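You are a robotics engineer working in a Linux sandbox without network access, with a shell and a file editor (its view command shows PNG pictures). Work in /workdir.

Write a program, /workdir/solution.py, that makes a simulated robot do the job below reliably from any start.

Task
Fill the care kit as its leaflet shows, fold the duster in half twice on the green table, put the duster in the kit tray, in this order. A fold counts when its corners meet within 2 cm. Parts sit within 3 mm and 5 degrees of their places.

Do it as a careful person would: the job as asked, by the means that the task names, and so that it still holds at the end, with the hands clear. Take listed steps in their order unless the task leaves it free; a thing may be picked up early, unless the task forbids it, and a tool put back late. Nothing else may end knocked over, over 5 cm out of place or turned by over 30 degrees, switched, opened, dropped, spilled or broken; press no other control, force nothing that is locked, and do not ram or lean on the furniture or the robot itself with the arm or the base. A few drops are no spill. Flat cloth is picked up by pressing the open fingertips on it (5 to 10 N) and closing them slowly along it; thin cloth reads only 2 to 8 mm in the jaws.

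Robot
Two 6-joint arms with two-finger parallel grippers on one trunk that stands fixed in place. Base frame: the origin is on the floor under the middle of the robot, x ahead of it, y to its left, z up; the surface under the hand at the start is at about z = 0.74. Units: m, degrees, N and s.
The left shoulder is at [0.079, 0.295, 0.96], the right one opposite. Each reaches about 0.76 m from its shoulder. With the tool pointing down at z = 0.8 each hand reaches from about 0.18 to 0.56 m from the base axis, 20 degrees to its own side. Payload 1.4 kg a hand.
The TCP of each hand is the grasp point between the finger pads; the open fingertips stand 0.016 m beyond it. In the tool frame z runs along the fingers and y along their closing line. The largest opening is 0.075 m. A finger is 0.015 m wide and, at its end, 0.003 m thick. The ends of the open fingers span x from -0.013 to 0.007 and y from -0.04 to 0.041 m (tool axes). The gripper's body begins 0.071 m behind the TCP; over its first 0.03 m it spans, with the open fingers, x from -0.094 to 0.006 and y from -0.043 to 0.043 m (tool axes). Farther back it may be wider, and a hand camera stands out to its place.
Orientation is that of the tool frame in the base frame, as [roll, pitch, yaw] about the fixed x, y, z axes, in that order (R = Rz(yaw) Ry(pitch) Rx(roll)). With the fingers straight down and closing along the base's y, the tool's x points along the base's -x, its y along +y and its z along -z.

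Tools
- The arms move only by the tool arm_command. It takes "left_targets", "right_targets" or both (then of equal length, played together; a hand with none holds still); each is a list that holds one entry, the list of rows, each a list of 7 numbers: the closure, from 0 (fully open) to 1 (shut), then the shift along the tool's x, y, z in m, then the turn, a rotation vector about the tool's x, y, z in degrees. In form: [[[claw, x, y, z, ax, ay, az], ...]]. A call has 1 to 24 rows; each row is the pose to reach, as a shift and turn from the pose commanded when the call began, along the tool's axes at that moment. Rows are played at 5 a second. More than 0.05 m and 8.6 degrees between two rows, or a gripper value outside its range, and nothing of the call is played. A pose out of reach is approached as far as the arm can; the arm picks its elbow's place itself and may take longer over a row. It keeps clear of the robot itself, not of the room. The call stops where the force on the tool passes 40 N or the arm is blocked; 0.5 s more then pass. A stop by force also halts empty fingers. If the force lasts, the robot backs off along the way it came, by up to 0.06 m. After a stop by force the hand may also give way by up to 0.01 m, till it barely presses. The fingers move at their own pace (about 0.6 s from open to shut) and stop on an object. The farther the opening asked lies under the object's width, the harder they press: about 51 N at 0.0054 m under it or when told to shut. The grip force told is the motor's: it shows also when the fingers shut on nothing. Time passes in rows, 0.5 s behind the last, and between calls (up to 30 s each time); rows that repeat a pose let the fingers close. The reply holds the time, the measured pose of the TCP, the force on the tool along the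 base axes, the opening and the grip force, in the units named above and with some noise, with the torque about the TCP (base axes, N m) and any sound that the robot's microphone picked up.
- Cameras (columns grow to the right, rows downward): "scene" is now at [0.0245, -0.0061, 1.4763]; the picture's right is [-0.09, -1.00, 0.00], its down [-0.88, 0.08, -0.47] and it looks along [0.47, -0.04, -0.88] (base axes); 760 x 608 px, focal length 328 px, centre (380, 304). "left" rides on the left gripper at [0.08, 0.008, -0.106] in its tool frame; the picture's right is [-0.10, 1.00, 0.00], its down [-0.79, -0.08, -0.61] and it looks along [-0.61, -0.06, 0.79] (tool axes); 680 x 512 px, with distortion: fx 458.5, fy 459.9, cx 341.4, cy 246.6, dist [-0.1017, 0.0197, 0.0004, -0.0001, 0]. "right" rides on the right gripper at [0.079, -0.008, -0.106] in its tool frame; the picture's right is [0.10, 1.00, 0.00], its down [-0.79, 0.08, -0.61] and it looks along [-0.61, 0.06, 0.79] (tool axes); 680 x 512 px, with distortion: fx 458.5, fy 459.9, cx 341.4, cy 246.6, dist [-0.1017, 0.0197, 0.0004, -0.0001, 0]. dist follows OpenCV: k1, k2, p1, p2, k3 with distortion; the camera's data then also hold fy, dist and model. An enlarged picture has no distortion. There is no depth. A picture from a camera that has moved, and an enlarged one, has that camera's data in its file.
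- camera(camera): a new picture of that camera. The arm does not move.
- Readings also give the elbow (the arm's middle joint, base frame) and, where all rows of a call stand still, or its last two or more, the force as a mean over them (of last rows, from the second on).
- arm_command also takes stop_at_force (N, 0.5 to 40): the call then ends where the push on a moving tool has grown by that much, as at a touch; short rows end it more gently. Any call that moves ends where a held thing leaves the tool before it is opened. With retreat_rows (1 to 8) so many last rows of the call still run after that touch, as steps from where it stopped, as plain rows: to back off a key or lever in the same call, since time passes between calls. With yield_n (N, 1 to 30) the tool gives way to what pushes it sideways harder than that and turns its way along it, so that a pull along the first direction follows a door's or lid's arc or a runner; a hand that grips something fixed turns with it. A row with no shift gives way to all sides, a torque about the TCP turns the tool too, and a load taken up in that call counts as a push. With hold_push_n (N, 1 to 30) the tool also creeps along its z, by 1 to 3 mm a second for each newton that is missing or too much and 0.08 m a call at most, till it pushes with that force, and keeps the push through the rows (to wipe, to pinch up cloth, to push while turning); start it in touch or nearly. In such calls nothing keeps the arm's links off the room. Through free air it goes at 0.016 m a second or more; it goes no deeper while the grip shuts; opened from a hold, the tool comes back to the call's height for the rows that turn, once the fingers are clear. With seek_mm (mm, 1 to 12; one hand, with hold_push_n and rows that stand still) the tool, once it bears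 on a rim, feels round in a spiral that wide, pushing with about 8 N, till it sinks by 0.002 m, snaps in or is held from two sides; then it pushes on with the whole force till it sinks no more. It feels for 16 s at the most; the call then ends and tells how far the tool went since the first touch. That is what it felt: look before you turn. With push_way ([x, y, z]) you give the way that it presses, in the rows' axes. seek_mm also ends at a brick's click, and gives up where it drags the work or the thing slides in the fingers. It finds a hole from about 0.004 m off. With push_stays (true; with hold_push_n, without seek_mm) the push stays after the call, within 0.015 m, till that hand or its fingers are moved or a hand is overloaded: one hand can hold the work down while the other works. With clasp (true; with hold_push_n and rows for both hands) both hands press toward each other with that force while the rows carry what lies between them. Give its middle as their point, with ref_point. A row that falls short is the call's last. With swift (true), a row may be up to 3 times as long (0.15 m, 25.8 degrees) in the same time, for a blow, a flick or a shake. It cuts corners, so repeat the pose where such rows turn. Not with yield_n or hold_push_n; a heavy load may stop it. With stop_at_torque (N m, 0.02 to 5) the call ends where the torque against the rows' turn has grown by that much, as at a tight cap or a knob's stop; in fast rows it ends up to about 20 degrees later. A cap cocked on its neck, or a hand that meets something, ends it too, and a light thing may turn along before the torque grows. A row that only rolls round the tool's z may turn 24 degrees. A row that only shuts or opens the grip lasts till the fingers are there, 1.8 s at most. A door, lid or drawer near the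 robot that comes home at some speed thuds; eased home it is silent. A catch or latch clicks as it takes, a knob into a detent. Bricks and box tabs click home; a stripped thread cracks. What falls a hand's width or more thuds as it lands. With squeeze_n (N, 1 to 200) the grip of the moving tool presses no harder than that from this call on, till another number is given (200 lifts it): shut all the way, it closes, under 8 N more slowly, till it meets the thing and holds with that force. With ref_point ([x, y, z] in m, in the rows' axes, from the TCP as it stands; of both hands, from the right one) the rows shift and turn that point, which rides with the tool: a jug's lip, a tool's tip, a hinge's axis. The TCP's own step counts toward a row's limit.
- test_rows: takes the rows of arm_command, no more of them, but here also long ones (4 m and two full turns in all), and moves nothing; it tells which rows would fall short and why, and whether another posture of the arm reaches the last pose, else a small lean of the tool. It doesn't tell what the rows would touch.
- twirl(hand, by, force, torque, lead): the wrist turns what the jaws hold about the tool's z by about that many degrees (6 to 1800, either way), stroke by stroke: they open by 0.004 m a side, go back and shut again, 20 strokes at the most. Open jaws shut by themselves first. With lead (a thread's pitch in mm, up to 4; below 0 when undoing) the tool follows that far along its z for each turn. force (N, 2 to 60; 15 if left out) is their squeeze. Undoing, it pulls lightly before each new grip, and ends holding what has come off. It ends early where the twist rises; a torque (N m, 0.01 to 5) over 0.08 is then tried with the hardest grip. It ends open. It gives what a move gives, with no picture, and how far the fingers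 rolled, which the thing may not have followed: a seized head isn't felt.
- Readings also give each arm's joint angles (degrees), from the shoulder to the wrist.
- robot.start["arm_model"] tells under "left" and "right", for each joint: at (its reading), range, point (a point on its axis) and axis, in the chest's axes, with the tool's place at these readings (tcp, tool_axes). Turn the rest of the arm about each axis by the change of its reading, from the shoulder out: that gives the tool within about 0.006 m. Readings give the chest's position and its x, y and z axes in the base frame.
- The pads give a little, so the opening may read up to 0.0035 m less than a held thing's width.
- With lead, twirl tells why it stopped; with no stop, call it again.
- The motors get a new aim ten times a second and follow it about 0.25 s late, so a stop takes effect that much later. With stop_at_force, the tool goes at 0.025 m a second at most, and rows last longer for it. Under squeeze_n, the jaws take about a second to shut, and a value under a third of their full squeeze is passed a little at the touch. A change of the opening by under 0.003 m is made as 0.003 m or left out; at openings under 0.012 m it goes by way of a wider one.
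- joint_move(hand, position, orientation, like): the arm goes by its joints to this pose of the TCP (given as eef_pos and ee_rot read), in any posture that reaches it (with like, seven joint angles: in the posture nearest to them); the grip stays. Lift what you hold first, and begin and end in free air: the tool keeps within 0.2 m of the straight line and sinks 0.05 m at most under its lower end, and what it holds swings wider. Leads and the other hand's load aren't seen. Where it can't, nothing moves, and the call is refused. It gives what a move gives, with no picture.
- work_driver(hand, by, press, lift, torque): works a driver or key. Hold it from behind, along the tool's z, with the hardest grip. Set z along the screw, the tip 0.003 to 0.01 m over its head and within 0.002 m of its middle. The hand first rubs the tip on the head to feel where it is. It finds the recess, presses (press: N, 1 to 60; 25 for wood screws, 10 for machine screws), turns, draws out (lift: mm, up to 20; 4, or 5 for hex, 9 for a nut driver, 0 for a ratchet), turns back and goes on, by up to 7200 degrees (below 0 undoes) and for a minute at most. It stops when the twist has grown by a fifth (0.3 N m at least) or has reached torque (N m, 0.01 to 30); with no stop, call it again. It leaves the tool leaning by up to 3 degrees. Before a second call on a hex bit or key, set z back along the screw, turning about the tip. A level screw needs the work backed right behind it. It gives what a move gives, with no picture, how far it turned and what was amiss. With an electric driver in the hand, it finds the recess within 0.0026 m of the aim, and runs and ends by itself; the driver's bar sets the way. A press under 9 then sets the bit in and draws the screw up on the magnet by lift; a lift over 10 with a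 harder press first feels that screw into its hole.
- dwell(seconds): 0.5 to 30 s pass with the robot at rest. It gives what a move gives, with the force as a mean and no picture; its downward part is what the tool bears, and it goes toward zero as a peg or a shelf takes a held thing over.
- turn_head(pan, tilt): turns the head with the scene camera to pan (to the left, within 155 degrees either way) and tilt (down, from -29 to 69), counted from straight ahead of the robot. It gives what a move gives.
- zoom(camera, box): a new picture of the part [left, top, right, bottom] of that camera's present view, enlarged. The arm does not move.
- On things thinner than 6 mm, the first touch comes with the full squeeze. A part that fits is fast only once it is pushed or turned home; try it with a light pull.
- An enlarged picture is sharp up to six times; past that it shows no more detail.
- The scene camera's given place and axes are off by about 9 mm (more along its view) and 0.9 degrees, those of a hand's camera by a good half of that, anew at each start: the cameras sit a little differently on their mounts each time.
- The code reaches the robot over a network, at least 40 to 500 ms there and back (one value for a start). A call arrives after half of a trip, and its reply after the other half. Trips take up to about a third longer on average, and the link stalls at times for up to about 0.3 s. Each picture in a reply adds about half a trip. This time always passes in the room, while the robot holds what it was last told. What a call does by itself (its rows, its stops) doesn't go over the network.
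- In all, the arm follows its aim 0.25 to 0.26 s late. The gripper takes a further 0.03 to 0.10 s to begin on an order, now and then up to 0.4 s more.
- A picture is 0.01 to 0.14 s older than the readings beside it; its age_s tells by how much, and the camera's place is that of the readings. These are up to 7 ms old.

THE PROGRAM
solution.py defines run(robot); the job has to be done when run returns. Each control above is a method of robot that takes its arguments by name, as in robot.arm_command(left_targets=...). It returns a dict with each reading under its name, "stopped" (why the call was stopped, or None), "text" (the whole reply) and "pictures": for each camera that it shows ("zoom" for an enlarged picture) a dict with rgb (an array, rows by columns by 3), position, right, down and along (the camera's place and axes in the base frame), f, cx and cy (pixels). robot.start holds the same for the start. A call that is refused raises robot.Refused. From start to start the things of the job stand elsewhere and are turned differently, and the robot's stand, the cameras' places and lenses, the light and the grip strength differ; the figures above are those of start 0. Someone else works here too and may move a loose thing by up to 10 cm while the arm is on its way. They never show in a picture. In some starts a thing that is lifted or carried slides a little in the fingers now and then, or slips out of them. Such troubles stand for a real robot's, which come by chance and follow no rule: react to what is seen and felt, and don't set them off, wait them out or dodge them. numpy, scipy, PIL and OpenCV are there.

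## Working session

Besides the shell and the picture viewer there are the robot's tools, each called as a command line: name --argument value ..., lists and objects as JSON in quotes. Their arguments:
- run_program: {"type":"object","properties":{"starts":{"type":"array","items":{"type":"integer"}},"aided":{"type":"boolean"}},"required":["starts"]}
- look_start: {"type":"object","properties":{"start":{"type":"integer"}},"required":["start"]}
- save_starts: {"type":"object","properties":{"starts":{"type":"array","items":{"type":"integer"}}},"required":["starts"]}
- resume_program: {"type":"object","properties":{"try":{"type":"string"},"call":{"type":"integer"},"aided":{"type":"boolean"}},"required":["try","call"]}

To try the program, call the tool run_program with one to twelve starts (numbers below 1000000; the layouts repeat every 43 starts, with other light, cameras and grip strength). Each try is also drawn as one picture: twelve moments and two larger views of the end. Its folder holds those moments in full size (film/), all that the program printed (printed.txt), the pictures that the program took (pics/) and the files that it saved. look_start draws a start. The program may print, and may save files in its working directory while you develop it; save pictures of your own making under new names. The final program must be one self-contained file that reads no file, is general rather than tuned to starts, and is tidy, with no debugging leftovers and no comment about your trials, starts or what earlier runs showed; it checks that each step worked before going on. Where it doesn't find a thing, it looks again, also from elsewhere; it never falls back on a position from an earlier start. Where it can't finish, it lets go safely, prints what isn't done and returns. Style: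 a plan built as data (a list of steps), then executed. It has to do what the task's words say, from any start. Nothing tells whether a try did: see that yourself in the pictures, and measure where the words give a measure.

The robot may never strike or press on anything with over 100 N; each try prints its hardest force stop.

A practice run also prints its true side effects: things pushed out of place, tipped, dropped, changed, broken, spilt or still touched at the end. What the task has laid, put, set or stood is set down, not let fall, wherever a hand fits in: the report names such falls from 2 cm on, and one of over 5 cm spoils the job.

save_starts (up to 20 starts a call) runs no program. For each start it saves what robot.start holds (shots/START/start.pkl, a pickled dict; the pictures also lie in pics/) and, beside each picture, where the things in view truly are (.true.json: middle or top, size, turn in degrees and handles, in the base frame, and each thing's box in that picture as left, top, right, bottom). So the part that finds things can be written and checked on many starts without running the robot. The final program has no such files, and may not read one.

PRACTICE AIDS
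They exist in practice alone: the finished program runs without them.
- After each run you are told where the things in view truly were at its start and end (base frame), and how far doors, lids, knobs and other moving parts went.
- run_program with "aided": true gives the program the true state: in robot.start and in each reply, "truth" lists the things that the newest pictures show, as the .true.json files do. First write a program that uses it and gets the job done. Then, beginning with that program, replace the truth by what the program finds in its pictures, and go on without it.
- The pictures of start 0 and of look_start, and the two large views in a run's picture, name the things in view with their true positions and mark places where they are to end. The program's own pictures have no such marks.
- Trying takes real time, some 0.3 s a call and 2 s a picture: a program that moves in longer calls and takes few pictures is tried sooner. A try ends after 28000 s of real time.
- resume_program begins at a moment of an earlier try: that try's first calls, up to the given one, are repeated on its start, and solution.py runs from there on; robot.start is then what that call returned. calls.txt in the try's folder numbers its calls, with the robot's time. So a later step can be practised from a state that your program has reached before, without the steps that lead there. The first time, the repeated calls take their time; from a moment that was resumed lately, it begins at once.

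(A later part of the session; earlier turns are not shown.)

View /workdir/pics/m.png

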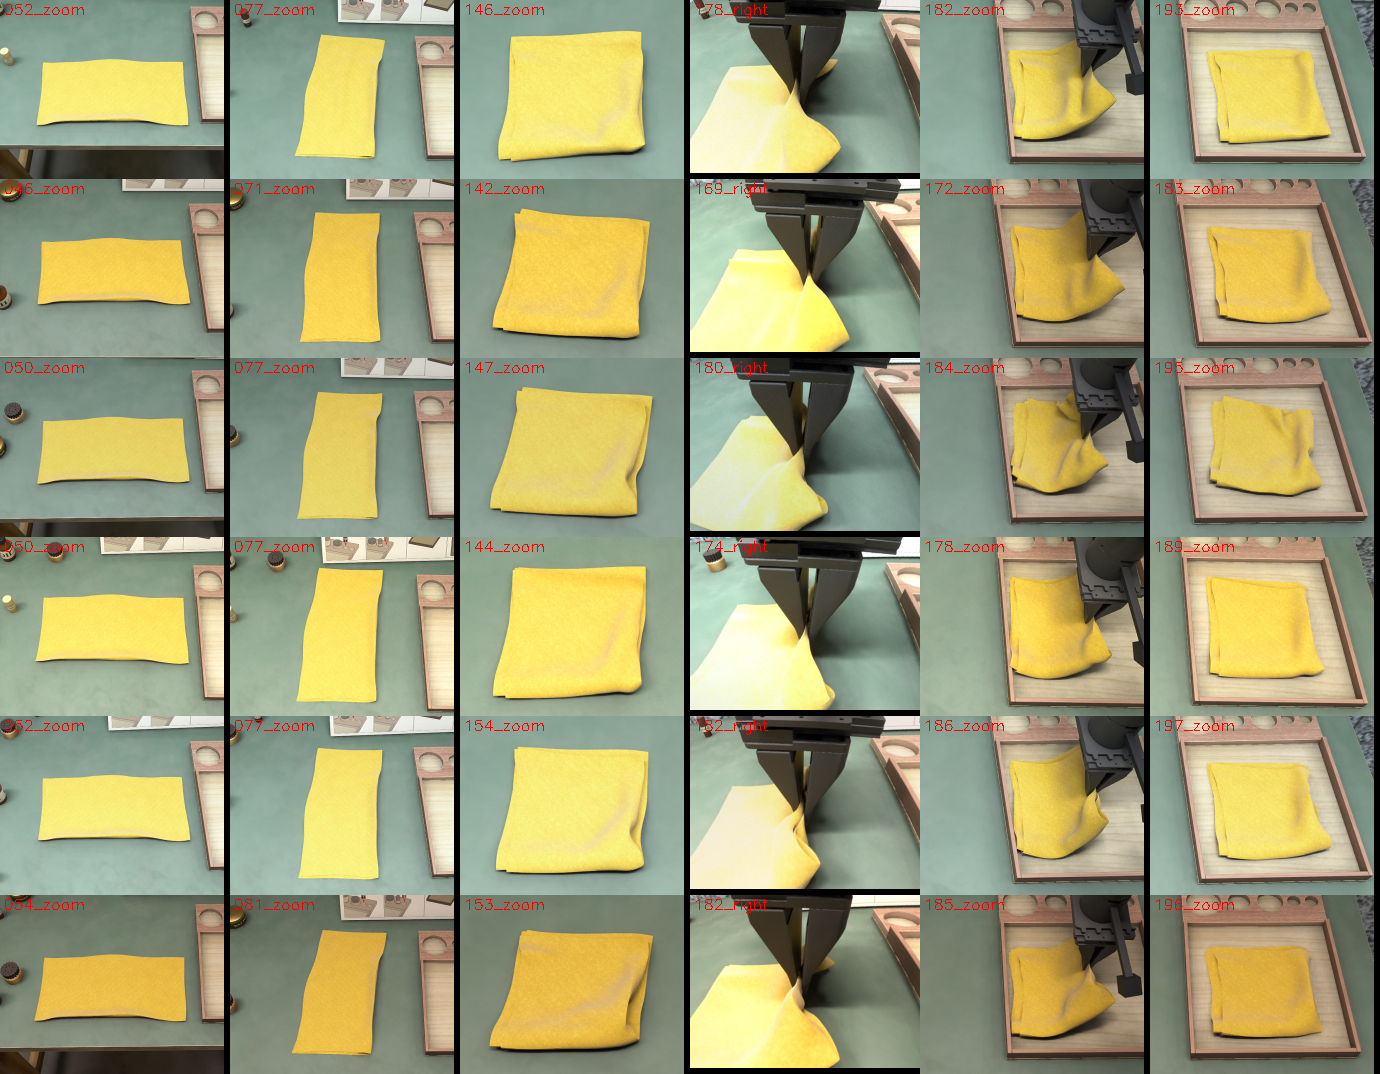

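```bash
cd /workdir && cat v.sh && ./v.sh 109 '.' 'bare\|edge \|left behind\|far edge\|bore\|look\|relaid\|^STEP' | cut -c1-170 | sed 's/ sides.*//' | head -150
```

```text
#!/bin/sh
# v.sh run from-pattern drop-pattern
for d in /workdir/runs/$1_start*; do echo "== ${d##*start}"; sed -n "/$2/,\$p" $d/log.txt | grep -v "^real\|^DUMP${3:+\\|$3}" | cut -c1-200; grep -h "out of reach\|stopped in" $d/replies.txt | grep -v "left the tool" | cut -c1-130 | head -3; done; date
== 0
   shape 1 0.5 [12,167] 0.93
   shape 1 1 [12,5] 0.93
   pinch [('[2,-1,0]', 2.0, 51, 3), ('[3,0,-1]', 1.8, 51, 2)]
   shape 1 0.5 [9,2] 0.91
fold1 GAPS [-3,-7] [2,-4] angle -90
   strip [-12,17,0] -90
   shape 1 0.5 [10,2] 0.91
   strip [7,-4,0] -4
turned GAPS [3,-4] [5,1] angle -4
   shape 0.5 0.5 [170,6] 0.91
   shape 1 0.5 [8,6] 0.91
   pinch [('[15,0,0]', 3.0, 37, 3), ('[13,1,-1]', 3.0, 44, 6)]
  pinched far [5,0] moved [-13,-3]
  held [[-1,11,0],[-1,6,4]] far [5,0]
  regrip [2.0, 2.0] held [[2,8,13],[1,1,10]] beside 12.1 far [[57,13,1],[61,14,2]]
   shape 0.5 0.5 [4,3] 0.91
  FOLD2 top 30 S 9.1 [[2,-4,-6],[7,-3,-5],[2,-7,-2]]
   shape 0.5 0.5 [4,3] 0.91
   in tray [-66,201] [95,379]
   shape 0.5 0.5 [4,3] 0.91
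   pinch [('[-1,0,-3]', 6.3, 34, 9)]
  nipped top 40 S 10.7 [[5,3,-6],[9,3,-5],[4,-1,-2]]
   nip 0.0 3.0
  across top 99 S 7.3 [[-2,5,-5],[3,3,-5],[-1,-1,-3]]
   shape 0.5 0.5 [6,0] 0.91
   in tray [-82,-88] [81,81]
  TRAY top 41 S 7.3 [[-2,5,-5],[3,3,-5],[-1,-1,-3]]
  corner [74,72,3]
== 10
   shape 1 0.5 [12,167] 0.93
   shape 1 1 [12,6] 0.93
   pinch [('[2,0,2]', 1.9, 58, 2), ('[1,0,-1]', 1.9, 59, 3)]
   shape 1 0.5 [8,3] 0.9
fold1 GAPS [-3,-5] [1,-6] angle -89
   strip [-54,19,0] -89
   shape 1 0.5 [8,3] 0.9
   strip [8,-5,0] -4
turned GAPS [3,-4] [5,3] angle -4
   shape 0.5 0.5 [168,7] 0.9
   shape 1 0.5 [7,7] 0.9
   pinch [('[13,1,1]', 3.0, 46, 5), ('[14,-2,-1]', 3.0, 51, 5)]
  pinched far [3,1] moved [-11,-4]
  held [[0,13,-2],[-1,8,1]] far [3,1]
  regrip [1.9, 1.9] held [[2,13,13],[2,6,11]] beside 11.8 far [[53,12,1],[56,14,2]]
   shape 0.5 0.5 [11,-1] 0.91
  FOLD2 top 28 S 9.7 [[4,-5,-4],[7,-6,-3],[5,-7,-1]]
   shape 0.5 0.5 [11,-1] 0.91
   in tray [-100,195] [67,379]
   shape 0.5 0.5 [11,-1] 0.91
   pinch [('[-3,3,-2]', 3.7, 58, 9)]
  nipped top 35 S 14.9 [[-3,14,-4],[0,12,-4],[0,4,-2]]
   nip 0.05 3.3
  across top 93 S 26.1 [[-12,23,-3],[-8,19,-3],[-5,4,-1]]
   shape 0.5 0.5 [2,0] 0.88
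   in tray [-73,-90] [100,85]
  TRAY top 44 S 24.2 [[-11,21,-5],[-7,18,-5],[-4,3,-3]]
  corner [88,56,3]
== 14
   shape 1 0.5 [12,167] 0.92
   shape 1 1 [12,5] 0.92
   pinch [('[2,0,-1]', 1.9, 56, 5), ('[3,3,-1]', 1.6, 56, 3)]
   shape 1 0.5 [9,4] 0.9
fold1 GAPS [-4,-6] [-1,-7] angle -89
   strip [-83,18,0] -90
   shape 1 0.5 [9,4] 0.9
   strip [8,-4,0] -6
turned GAPS [3,-6] [9,0] angle -5
   shape 0.5 0.5 [163,5] 0.91
   shape 1 0.5 [2,5] 0.91
   pinch [('[12,0,-2]', 3.4, 36, 9), ('[13,-1,-2]', 8.4, 44, 5)]
  pinched far [6,-1] moved [-14,-2]
  held [[0,11,2],[1,6,5]] far [6,-1]
  regrip [1.9, 2.1] held [[1,7,11],[2,-3,8]] beside 11.9 far [[42,16,1],[47,17,2]]
   shape 0.5 0.5 [6,5] 0.91
  FOLD2 top 25 S 13.5 [[6,3,-5],[11,3,-4],[5,-9,-3]]
   shape 0.5 0.5 [6,5] 0.9
   in tray [-103,208] [69,371]
   shape 0.5 0.5 [6,5] 0.9
   pinch [('[-1,3,-3]', 7.5, 33, 7)]
  nipped top 39 S 20.0 [[9,14,-3],[14,14,-3],[8,0,-1]]
   nip 0.05 2.5
  across top 107 S 18.4 [[2,18,-3],[6,16,-3],[-1,3,-1]]
   shape 0.5 0.5 [8,2] 0.92
   in tray [-85,-90] [82,80]
  TRAY top 37 S 15.3 [[4,12,-5],[8,10,-5],[2,-3,-3]]
  corner [67,73,3]
== 22
   shape 1 0.5 [12,167] 0.93
   shape 1 1 [12,6] 0.93
   pinch [('[1,0,3]', 1.7, 56, 0), ('[1,2,1]', 1.7, 56, 2)]
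   shape 1 0.5 [10,3] 0.91
fold1 GAPS [-2,-6] [1,-6] angle -90
   strip [-21,17,0] -90
   shape 1 0.5 [10,3] 0.9
   strip [7,-3,0] -3
turned GAPS [3,-3] [6,1] angle -3
   shape 0.5 0.5 [169,6] 0.91
   shape 1 0.5 [7,6] 0.91
   pinch [('[13,-1,2]', 3.0, 43, 7), ('[14,-2,0]', 4.6, 8, 2)]
  pinched far [4,1] moved [-11,-4]
  held [[0,16,-2],[0,14,2]] far [4,1]
  regrip [2.0, 1.7] held [[1,14,13],[3,12,12]] beside 15.2 far [[57,19,1],[60,20,2]]
   shape 0.5 0.5 [5,4] 0.9
  FOLD2 top 29 S 11.0 [[4,-1,-9],[7,-1,-8],[7,-6,-6]]
   shape 0.5 0.5 [6,4] 0.9
   in tray [-59,204] [105,372]
   shape 0.5 0.5 [6,4] 0.9
   pinch [('[-2,-1,-1]', 10.6, 34, 3)]
  nipped top 37 S 13.6 [[6,7,-7],[10,7,-6],[8,0,-4]]
   nip 0.25 2.6
  across top 90 S 9.7 [[3,6,-7],[6,3,-7],[2,-3,-4]]
   shape 0.5 0.5 [5,0] 0.91
   in tray [-78,-81] [86,88]
  TRAY top 38 S 12.4 [[4,7,-9],[7,5,-9],[4,-2,-6]]
  corner [80,75,4]
== 28
   shape 1 0.5 [11,167] 0.93
   shape 1 1 [11,5] 0.93
   pinch [('[2,-1,1]', 1.9, 60, 1), ('[1,0,-1]', 1.7, 60, 4)]
   shape 1 0.5 [9,3] 0.9
fold1 GAPS [-4,-6] [1,-4] angle -89
   strip [-19,16,0] -90
   shape 1 0.5 [9,3] 0.9
   strip [8,-2,0] -3
turned GAPS [3,-5] [5,1] angle -3
   shape 0.5 0.5 [169,6] 0.91
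   shape 1 0.5 [7,6] 0.91
   pinch [('[15,-1,0]', 3.4, 40, 7), ('[15,-2,-1]', 2.9, 45, 4)]
  pinched far [3,0] moved [-12,-3]
  held [[-2,14,-2],[-1,9,1]] far [3,0]
  regrip [2.0, 1.7] held [[1,16,13],[1,8,12]] beside 13.3 far [[56,12,1],[59,12,2]]
   shape 0.5 0.5 [4,-1] 0.92
  FOLD2 top 24 S 10.0 [[4,-6,-3],[6,-7,-3],[6,-8,1]]
   shape 0.5 0.5 [4,-1] 0.92
   in tray [-75,194] [90,378]
   shape 0.5 0.5 [4,-1] 0.92
   pinch [('[-2,0,-3]', 6.5, 22, 8)]
  nipped top 32 S 10.2 [[8,1,-3],[9,0,-3],[10,-2,0]]
   nip 0.6 3.4
  across top 89 S 7.8 [[-2,5,-4],[0,3,-4],[2,-1,-1]]
   shape 0.5 0.5 [6,-4] 0.91
   in tray [-80,-94] [80,80]
  TRAY top 38 S 8.6 [[-1,6,-3],[2,3,-3],[3,-1,0]]
  corner [73,70,3]
== 9
   shape 1 0.5 [11,167] 0.93
   shape 1 1 [11,5] 0.93
   pinch [('[1,0,1]', 1.8, 58, 2), ('[2,2,0]', 1.6, 59, 5)]
   shape 1 0.5 [8,4] 0.9
```

```bash
cd /workdir && wc -l src/* && cat src/j_fold.py src/k_plan.py
```

```text
   12 src/a_head.py
  124 src/b_geom.py
  143 src/c_view.py
  148 src/d_things.py
  137 src/d_tray.py
  289 src/e_arm.py
  185 src/g_cell.py
  303 src/h_kit.py
  207 src/i_cloth.py
  240 src/j_fold.py
   64 src/k_plan.py
 1852 total


# ---------------------------------------------------------------- folding and stowing the duster

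MIDDLE_PINCH = Pinch(0.045, 8, ease_at=0.017)
END_PINCH = Pinch(0.046, 10, outside=0.006, rise=0.0014, level_to=0.046, advance=0.3)
STACK_PINCH = Pinch(0.058, 9, outside=0.006, rise=0.003, level_to=0.03)
END_LEAN, LAYING_TILT = 28, -25
HEM, HEM_HEIGHT, CARRYING_HEIGHT = 0.029, 0.028, 0.06
OPEN, STRIP, SQUARE = (1, 1), (1, 0.5), (0.5, 0.5)
COMPARTMENT, COMPARTMENT_SIZE = np.array([-0.041, 0.0, TRAY_FLOOR]), np.array([0.222, 0.224])


def expect(cell, shape):
    if not has_shape(cell, *shape):
        raise Trouble("the duster does not lie as this step needs it")


def is_folded(cell, shape):
    cell.survey_duster()
    return has_shape(cell, *shape)


def take_middle(cell, poses):
    """Pinches up one ridge between both hands."""
    hover(cell, poses, MIDDLE_PINCH.opening)
    for force in (8, 9, 10):
        pinch(cell, poses, MIDDLE_PINCH._replace(force=force))
        poses = {arm: pose for arm, pose in poses.items() if not holds_cloth(arm)}
        if not poses:
            return
        follow(cell, [{arm: arm.pose.shifted(UP * 0.02) for arm in poses}], 0.01)
        cell.grip(list(poses), MIDDLE_PINCH.opening)
    raise Trouble("the fingers did not catch the duster")


def fold_across(cell):
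    """Lifts the duster by its middle line until both halves hang, and lays them down toward the robot."""
    def hands(at, tilt, line=LEFT):
        return facing(cell, at, line, half, 16, tilt)

    expect(cell, OPEN)
    corners, middle, across, along = lie_of_duster(cell)
    middle, half = middle - along * 0.001, norm(corners[0] + corners[3] - corners[1] - corners[2]) / 4 - 0.023
    end = np.array([np.clip(0.35, cell.table[0] - 0.258, cell.table[0] - 0.178), max(0.0, cell.table[1] + 0.045), TABLE_Z + 0.008])
    top = at_height(end + AHEAD * 0.21, TABLE_Z + 0.175)
    take_middle(cell, {arm: level_hand(cell, arm, middle + across * half * arm.side, bearing(-across * arm.side), 16, 35)
                       for arm in cell.arms})
    half = norm(cell.left.pose.outward(TIP) - cell.right.pose.outward(TIP)) / 2 + 0.001
    follow(cell, [{arm: arm.pose.shifted(UP * 0.03) for arm in cell.arms},
                  hands(at_height(middle * 0.7 + top * 0.3, top[2]), 0, across), hands(top, 12)], 0.02)
    check_hold(cell.arms)
    follow(cell, [hands((top + end) / 2 + (0.01, 0, -0.008), 18), hands(end + (0.02, 0, 0.006), 30), hands(end, 30)], 0.012)
    let_go(cell, cell.arms, 0.022, [(0.012, AHEAD * -0.003), (0.05, AHEAD * -0.006)])
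    withdraw(cell, cell.arms)


def strip_lie(cell):
    """The strip's middle and the bearing of its length, and the place that it is folded at."""
    corners, middle, across, along = lie_of_duster(cell)
    turn = bearing(along if norm(corners[3] - corners[0]) > norm(corners[1] - corners[0]) else -across)
    return middle, turn, np.array([max(0.398, cell.table[0] - 0.105), max(0.0, cell.table[1] + 0.025), TABLE_Z])


def runs_ahead(cell):
    cell.survey_duster()
    middle, turn, goal = strip_lie(cell)
    print('   strip', ints(middle - goal), round(turn)) #D
    return abs(turn) < 12 and norm(middle - goal) < 0.04


def turn_strip(cell):
    """Turns the folded strip with two fingertips until it runs away from the robot, its open side to the left."""
    def hand(arm, share):
        tip = middle + (goal - middle) * (min(1.0, 1.5 * share), np.clip(2 * share - 1, 0, 1), 0.0)
        tip = tip - arm.side * toward(turn * (1 - share) - 15) * (0.1 + 0.002 * share)
        straight = arm.heading_to(tip)
        heading = 0.45 * straight - 0.55 * 90 * arm.side
        poses = [hand_at(tip, np.interp(lean, (34, 48), (heading, straight)), lean) for lean in range(22, 45)]
        return next((pose for pose in poses if arm.reaches(pose, 0.015)), hand_at(tip, straight, 44))

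    expect(cell, STRIP)
    middle, turn, goal = strip_lie(cell)
    shares = np.linspace(0, 1, 5 + int(max(abs(turn) / 5, norm(goal - middle) / 0.008)))
    slide(cell, [{arm: hand(arm, share) for arm in cell.arms} for share in shares], 0.0)


def take_near_end(cell, corners, along, across):
    """Pinches both layers at both near corners of the strip. Returns how far the open corner stands out beside the left hand."""
    def poses_for(arms):
        return {arm: edge_pose(cell, arm, edges[arm], along, bearing(-across * arm.side), END_LEAN, grip) for arm in arms}

    def caught(arm):
        left_behind = glance(cell, arm)(grid(edges[arm], along, (0.003, 0.016), across, (-0.008, 0.008))) > 0.5
        print('   left behind', arm.name, round(left_behind.mean(), 2), ints(arm.pose.outward(TIP) - edges[arm])); tag(cell, f'{arm.name}lift{len(V.setdefault("n", []))}') #D
        return holds_cloth(arm) and left_behind.mean() < 0.2

    corner, grip = corners[0], END_PINCH
    grip = grip._replace(**V.get('end', {})) #D
    edges = {cell.left: rim_point(cell, corner - across * 0.014, along), cell.right: rim_point(cell, corners[1] + across * 0.009, along)}
    hover(cell, poses_for(cell.arms), grip.opening)
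    empty = cell.arms
    for _ in range(3):
        for arm in empty:
            cover = glance(cell, arm)
            tag(cell, f'{arm.name}hover{len(V.setdefault("n", []))}') #D
            if arm is cell.left:
                corner = corner_seen(cover, corner, -along, across, 0.03)
            edge = edge_seen(cover, corner - across * 0.014 if arm is cell.left else edges[arm], along)
            print('   edge', arm.name, edge is not None and ints(edge - edges[arm]), 'corner', ints(corner - corners[0])) #D
            edges[arm] = edges[arm] if edge is None else edge
        pinch(cell, poses_for(empty), grip, along, across * 0.005)
        D = cloth(cell, 'pinched', corner + along * .16, .25); print('  pinched far', ints((D[2] - D[1])[:2]), 'moved', ints((D[1] - corners[3])[:2])) #D
        low = {arm: arm.pose.shifted(UP * 0.004) for arm in cell.arms}
        ahead = max(0.024 - (pose.outward(TIP) - edges[arm]) @ along for arm, pose in low.items())
        follow(cell, [{arm: pose.shifted(UP * 0.022 + along * max(ahead, 0.004)) for arm, pose in low.items()}], 0.008)
        empty = [arm for arm in cell.arms if not caught(arm)]
        D = cloth(cell, 'lifted', corner, .1); print('  held', rel(D[NEAR], cell.left.pose.outward(TIP), along, across), 'far', ints((D[2] - D[1])[:2])); V['n'].append(1) #D
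        if not empty:
            return (corner - cell.left.pose.outward(TIP)) @ across
        follow(cell, [low], 0.008)
        grip = grip._replace(rise=grip.rise + 0.0005)
        let_go(cell, empty, grip.opening, [(0.0, UP * 0.025)])
    raise Trouble("the fingers did not catch both layers of the duster")


def far_end(cell, near, along, across):
    """The strip's far open corner and the way along its far edge to the left, as the left hand's camera sees them."""
    cover = glance(cell, cell.left)
    corner = corner_seen(cover, near, along, across, 0.06)
    points = [edge_seen(cover, corner - across * way, -along) for way in np.arange(0.01, 0.125, 0.005)]
    points = np.array([point - corner for point in points if point is not None])
    print('   far edge points', len(points)); tag(cell, 'far') #D
    if len(points) < 8:
        return corner, across
    skew, offset = stats.theilslopes(points @ along, points @ across)[:2]
    return corner + along * offset, unit(across + along * np.clip(skew, -0.1, 0.1))


def fold_lengthwise(cell):
    """Lays the strip's near end over on its far end.

    The pinch leaves the hem standing up. So the hands take it anew by its faces, bend it back, and lay it down again.
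    """
    def hands(ahead, height, tilt):
        return facing(cell, end + along * ahead + UP * height, across, half, END_LEAN, tilt)

    expect(cell, STRIP)
    corners, _, _, along = lie_of_duster(cell)
    across = np.cross(UP, along)
    beside = take_near_end(cell, corners, along, across)
    left, right = (at_height(arm.pose.outward(TIP), TABLE_Z) for arm in cell.arms)
    start, half = (left + right) / 2, (left - right) @ across / 2
    end = start + along * (max(0.378, cell.table[0] - 0.143, min(cell.table[0] - 0.121, 0.43)) - start[0]) / along[0]
    back = (start - end) @ along
    follow(cell, [hands((back - 0.125) / 2, 0.095, 10), hands(-0.125, 0.17, 12)], 0.015)
    follow(cell, [hands(-0.1, 0.135, 5), hands(-0.07, 0.075, LAYING_TILT * 0.7), hands(-0.04, 0.03, LAYING_TILT),
                  hands(-0.015, 0.016, LAYING_TILT), hands(0.0, 0.012, LAYING_TILT)], 0.012)

    cell.grip(cell.arms, 0.026, 4, limp=True)
    cell.left.opening = cell.right.opening = 0.044
    follow(cell, [hands(0.011, 0.014, LAYING_TILT / 2), hands(0.018, 0.014, 0)], 0.005)
    cell.settle(hands(0.018, 0.008, 0), 0.001, 2)
    cell.grip(cell.arms, 0.0, 8, limp=True)
    cell.grip(cell.arms, 0.0, limp=True)
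    check_hold(cell.arms)
    corner, far_edge = far_end(cell, end + along * 0.06 + across * (half + 0.015), along, across)
    D = cloth(cell, 'regrip', end, .13); print('  regrip', mm([a.width for a in cell.arms]), 'held', rel(D[NEAR], cell.left.pose.outward(TIP), along, across), 'beside', mm(beside), 'far', rel(D[FAR], end + across * half, along, across)) #D
    end = at_height(corner - along * 0.06 - across * (half + beside), TABLE_Z)
    follow(cell, [hands(0.008, 0.03, 0), hands(-0.028, 0.035, LAYING_TILT * 0.4), hands(-0.047, 0.022, LAYING_TILT),
                  hands(-0.047, 0.01, LAYING_TILT)], 0.008)
    follow(cell, [hands(-0.047, 0.04, LAYING_TILT / 2), hands(-0.005, 0.042, 0)], 0.012)

    with suppress(Trouble):
        corner, far_edge = far_end(cell, corner, along, across)
    D = cloth(cell, 'look', end, .13); print('  look', rel(D[FAR], end + across * half, along, across), 'seen', rel(corner[None], end + across * half, along, across), 'skew', round(bearing(far_edge) - bearing(across), 1)) #D
    across, along = far_edge, np.cross(far_edge, UP)
    end = at_height(corner - along * HEM - across * (half + beside - 0.006), TABLE_Z)
    laid = hands(0.0, HEM_HEIGHT, LAYING_TILT)
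    follow(cell, [hands(-0.025, HEM_HEIGHT + 0.014, LAYING_TILT / 2), hands(-0.01, HEM_HEIGHT + 0.006, LAYING_TILT), laid], 0.01)
    cell.settle(laid, 0.0015, 2)
    D = cloth(cell, 'relaid', end, .13); glance(cell, cell.left); tag(cell, 'relaidh'); print('  relaid', rel(D, at_height(cell.left.pose.outward(TIP), TABLE_Z), along, across), 'tip', ints(cell.left.pose.outward(TIP) - end - across * half), 'tilt', round(np.degrees(np.arcsin(cell.left.pose.axes[2, 1])))) #D
    let_go(cell, cell.arms, 0.036, [(0.0, UP * 0.03 + along * 0.006)])
    withdraw(cell, cell.arms)


def take_square(cell, arm):
    """Pinches all four layers at the folded duster's closed right side. Returns the fingertips' place from its middle."""
    corners, middle, across, _ = lie_of_duster(cell)
    along = np.cross(across, UP)
    edge = rim_point(cell, corners[1] + along * 0.065, across)
    grip = STACK_PINCH
    grip = grip._replace(**V.get('stack', {})) #D
    pose = edge_pose(cell, arm, edge, across, bearing(along), 4, grip)
    hover(cell, {arm: pose}, grip.opening)
    pinch(cell, {arm: pose}, grip, across)
    state(cell, 'nipped', middle, .13) #D
    taken = arm.pose
    follow(cell, [{arm: arm.drawn_in(taken.shifted(UP * 0.03))}], 0.008)
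    left_behind = glance(cell, arm)(grid(edge, across, (0.004, 0.016), along, (0.0, 0.02))) > 0.5
    tag(cell, 'nip'); print('   nip', round(left_behind.mean(), 2), mm(arm.width)) #D
    check_hold([arm])
    if arm.width < 0.0023 and left_behind.mean() > 0.6:
        raise Trouble("the fingers did not catch all layers of the duster")
    return taken.outward(TIP) - middle, pose.axes, along


def draw_into_tray(cell, arm):
    """Takes the folded duster by its closed right side and draws it low over the tray's wall."""
    def hand(at, height, left):
        return {arm: arm.drawn_in(placing(TIP, at + UP * height + tray.axes[:, 1] * left, turn @ axes))}

    expect(cell, SQUARE)
    tray, (offset, axes, along) = level_pose(cell.tray), take_square(cell, arm)
    turn = about_z(bearing(tray.axes[:, 0]) - bearing(along))
    start, goal = at_height(arm.pose.outward(TIP), TABLE_Z), tray.outward(COMPARTMENT) + turn @ flat(offset)
    follow(cell, [hand(start, CARRYING_HEIGHT * 0.8, -0.01), hand(start, CARRYING_HEIGHT, -0.03),
                  hand(goal, CARRYING_HEIGHT - 0.005, CARRYING_HEIGHT)], 0.008)
    state(cell, 'across', tray.outward(COMPARTMENT + LEFT * .07), .17) #D
    follow(cell, [hand(goal, height, 0.007 + 0.8 * height) for height in (0.035, 0.016, 0.008)], 0.008)
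    let_go(cell, [arm], 0.04, [(0.012, np.zeros(3)), (0.05, np.zeros(3))])
    withdraw(cell, [arm])


def stow(cell):
    """Brings the folded duster into the tray, or slides it to the middle if it lies there over a wall."""
    arm, goal = cell.right, level_pose(cell.tray).outward(COMPARTMENT)
    middle = at_height(lie_of_duster(cell)[1], TRAY_FLOOR)
    if norm(goal - middle) > 0.09:
        return draw_into_tray(cell, arm)
    pose = level_hand(cell, arm, middle + UP * 0.004, 0, 4)
    slide(cell, [{arm: pose.shifted((goal - middle) * share)} for share in np.linspace(0, 1, 10)], 0.05)


def is_stowed(cell):
    cell.survey_tray()
    folded = is_folded(cell, SQUARE)
    outline = (level_pose(cell.tray).inward(cell.rim[0]) - COMPARTMENT)[:, :2]
    print('   in tray', ints(outline.min(0)), ints(outline.max(0))) #D
    return folded and (np.abs(outline - (0.006, -0.006)) < COMPARTMENT_SIZE / 2 + 0.002).all()


# ---------------------------------------------------------------- the plan

# done looks whether the aim is reached; act works toward it from what done has seen, at most so many times.
Step = namedtuple("Step", "aim act done tries")


def plan(cell):
    return [
        Step("find the green table", cell.survey_table, lambda: cell.table is not None, 2),
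        *(Step(f"calibrate the {arm.name} arm", partial(cell.calibrate, arm), partial(getattr, arm, "calibrated"), 3) for arm in cell.arms),
        *(Step(f"seat the {part.name}", partial(seat, cell, part), partial(is_seated, cell, part), 7) for part in PARTS),
        Step("fold the duster in half", partial(fold_across, cell), partial(is_folded, cell, STRIP), 3),
        Step("turn the duster for its second fold", partial(turn_strip, cell), partial(runs_ahead, cell), 3),
        Step("fold the duster in half again", partial(fold_lengthwise, cell), partial(is_folded, cell, SQUARE), 3),
        Step("put the duster in the kit tray", partial(stow, cell), partial(is_stowed, cell), 4),
        Step("end with the hands clear and every part in its hole", cell.park_both, partial(kit_is_full, cell), 1),
    ]


def empty_hands(cell):
    """Sets down what the hands still hold, and raises them."""
    with_cloth = [arm for arm in cell.arms if arm not in cell.loads and arm.opening == 0 and holds_cloth(arm)]
    if with_cloth:
        lowest = min(arm.pose.outward(TIP)[2] for arm in with_cloth)
        floor = WALL_TOP if clearance(cell, at_height(cell.right.pose.at, TABLE_Z)[None]) < 0.02 else TABLE_Z
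        cell.move({arm: [arm.pose.shifted(UP * min(0.0, floor + 0.006 - lowest))] for arm in with_cloth}, 0.012, limp=True)
        cell.grip(with_cloth, 0.03, 5, limp=True)
    for arm in cell.arms:
        load = cell.loads.get(arm)
        if load and holds(arm, load.part):
            set_on_duster(cell, arm, load)
        cell.loads.pop(arm, None)
        if arm.pose.at[2] < TRAVEL_Z - 0.01:
            cell.grip([arm], min(WIDEST, arm.width + 0.008), squeeze_n=200, limp=True)
            cell.move({arm: [arm.pose.shifted(UP * 0.025), arm.drawn_in(arm.pose.raised_to(TRAVEL_Z))]}, 0.015, limp=True)


def carry_out(cell, step):
    """Works at a step until its aim is seen to be reached. Returns whether it is."""
    for tries_left in range(step.tries, -1, -1):
        try:
            empty_hands(cell)
            if step.done():
                return True
            if tries_left:
                step.act()
        except (Trouble, ValueError) as trouble:
            print(f"Trouble on the way to {step.aim}: {trouble}.")
            if not isinstance(trouble, Trouble): print(traceback.format_exc()[-500:]) #D
    return False


def run(robot):
    cell = Cell(robot)
    steps = plan(cell)
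    while steps and carry_out(cell, steps[0]):
        print(f"Done: {steps.pop(0).aim}.")
    for step in steps:
        print(f"Not done: {step.aim}.")
    with suppress(Trouble):
        empty_hands(cell)
        cell.park_both()
```

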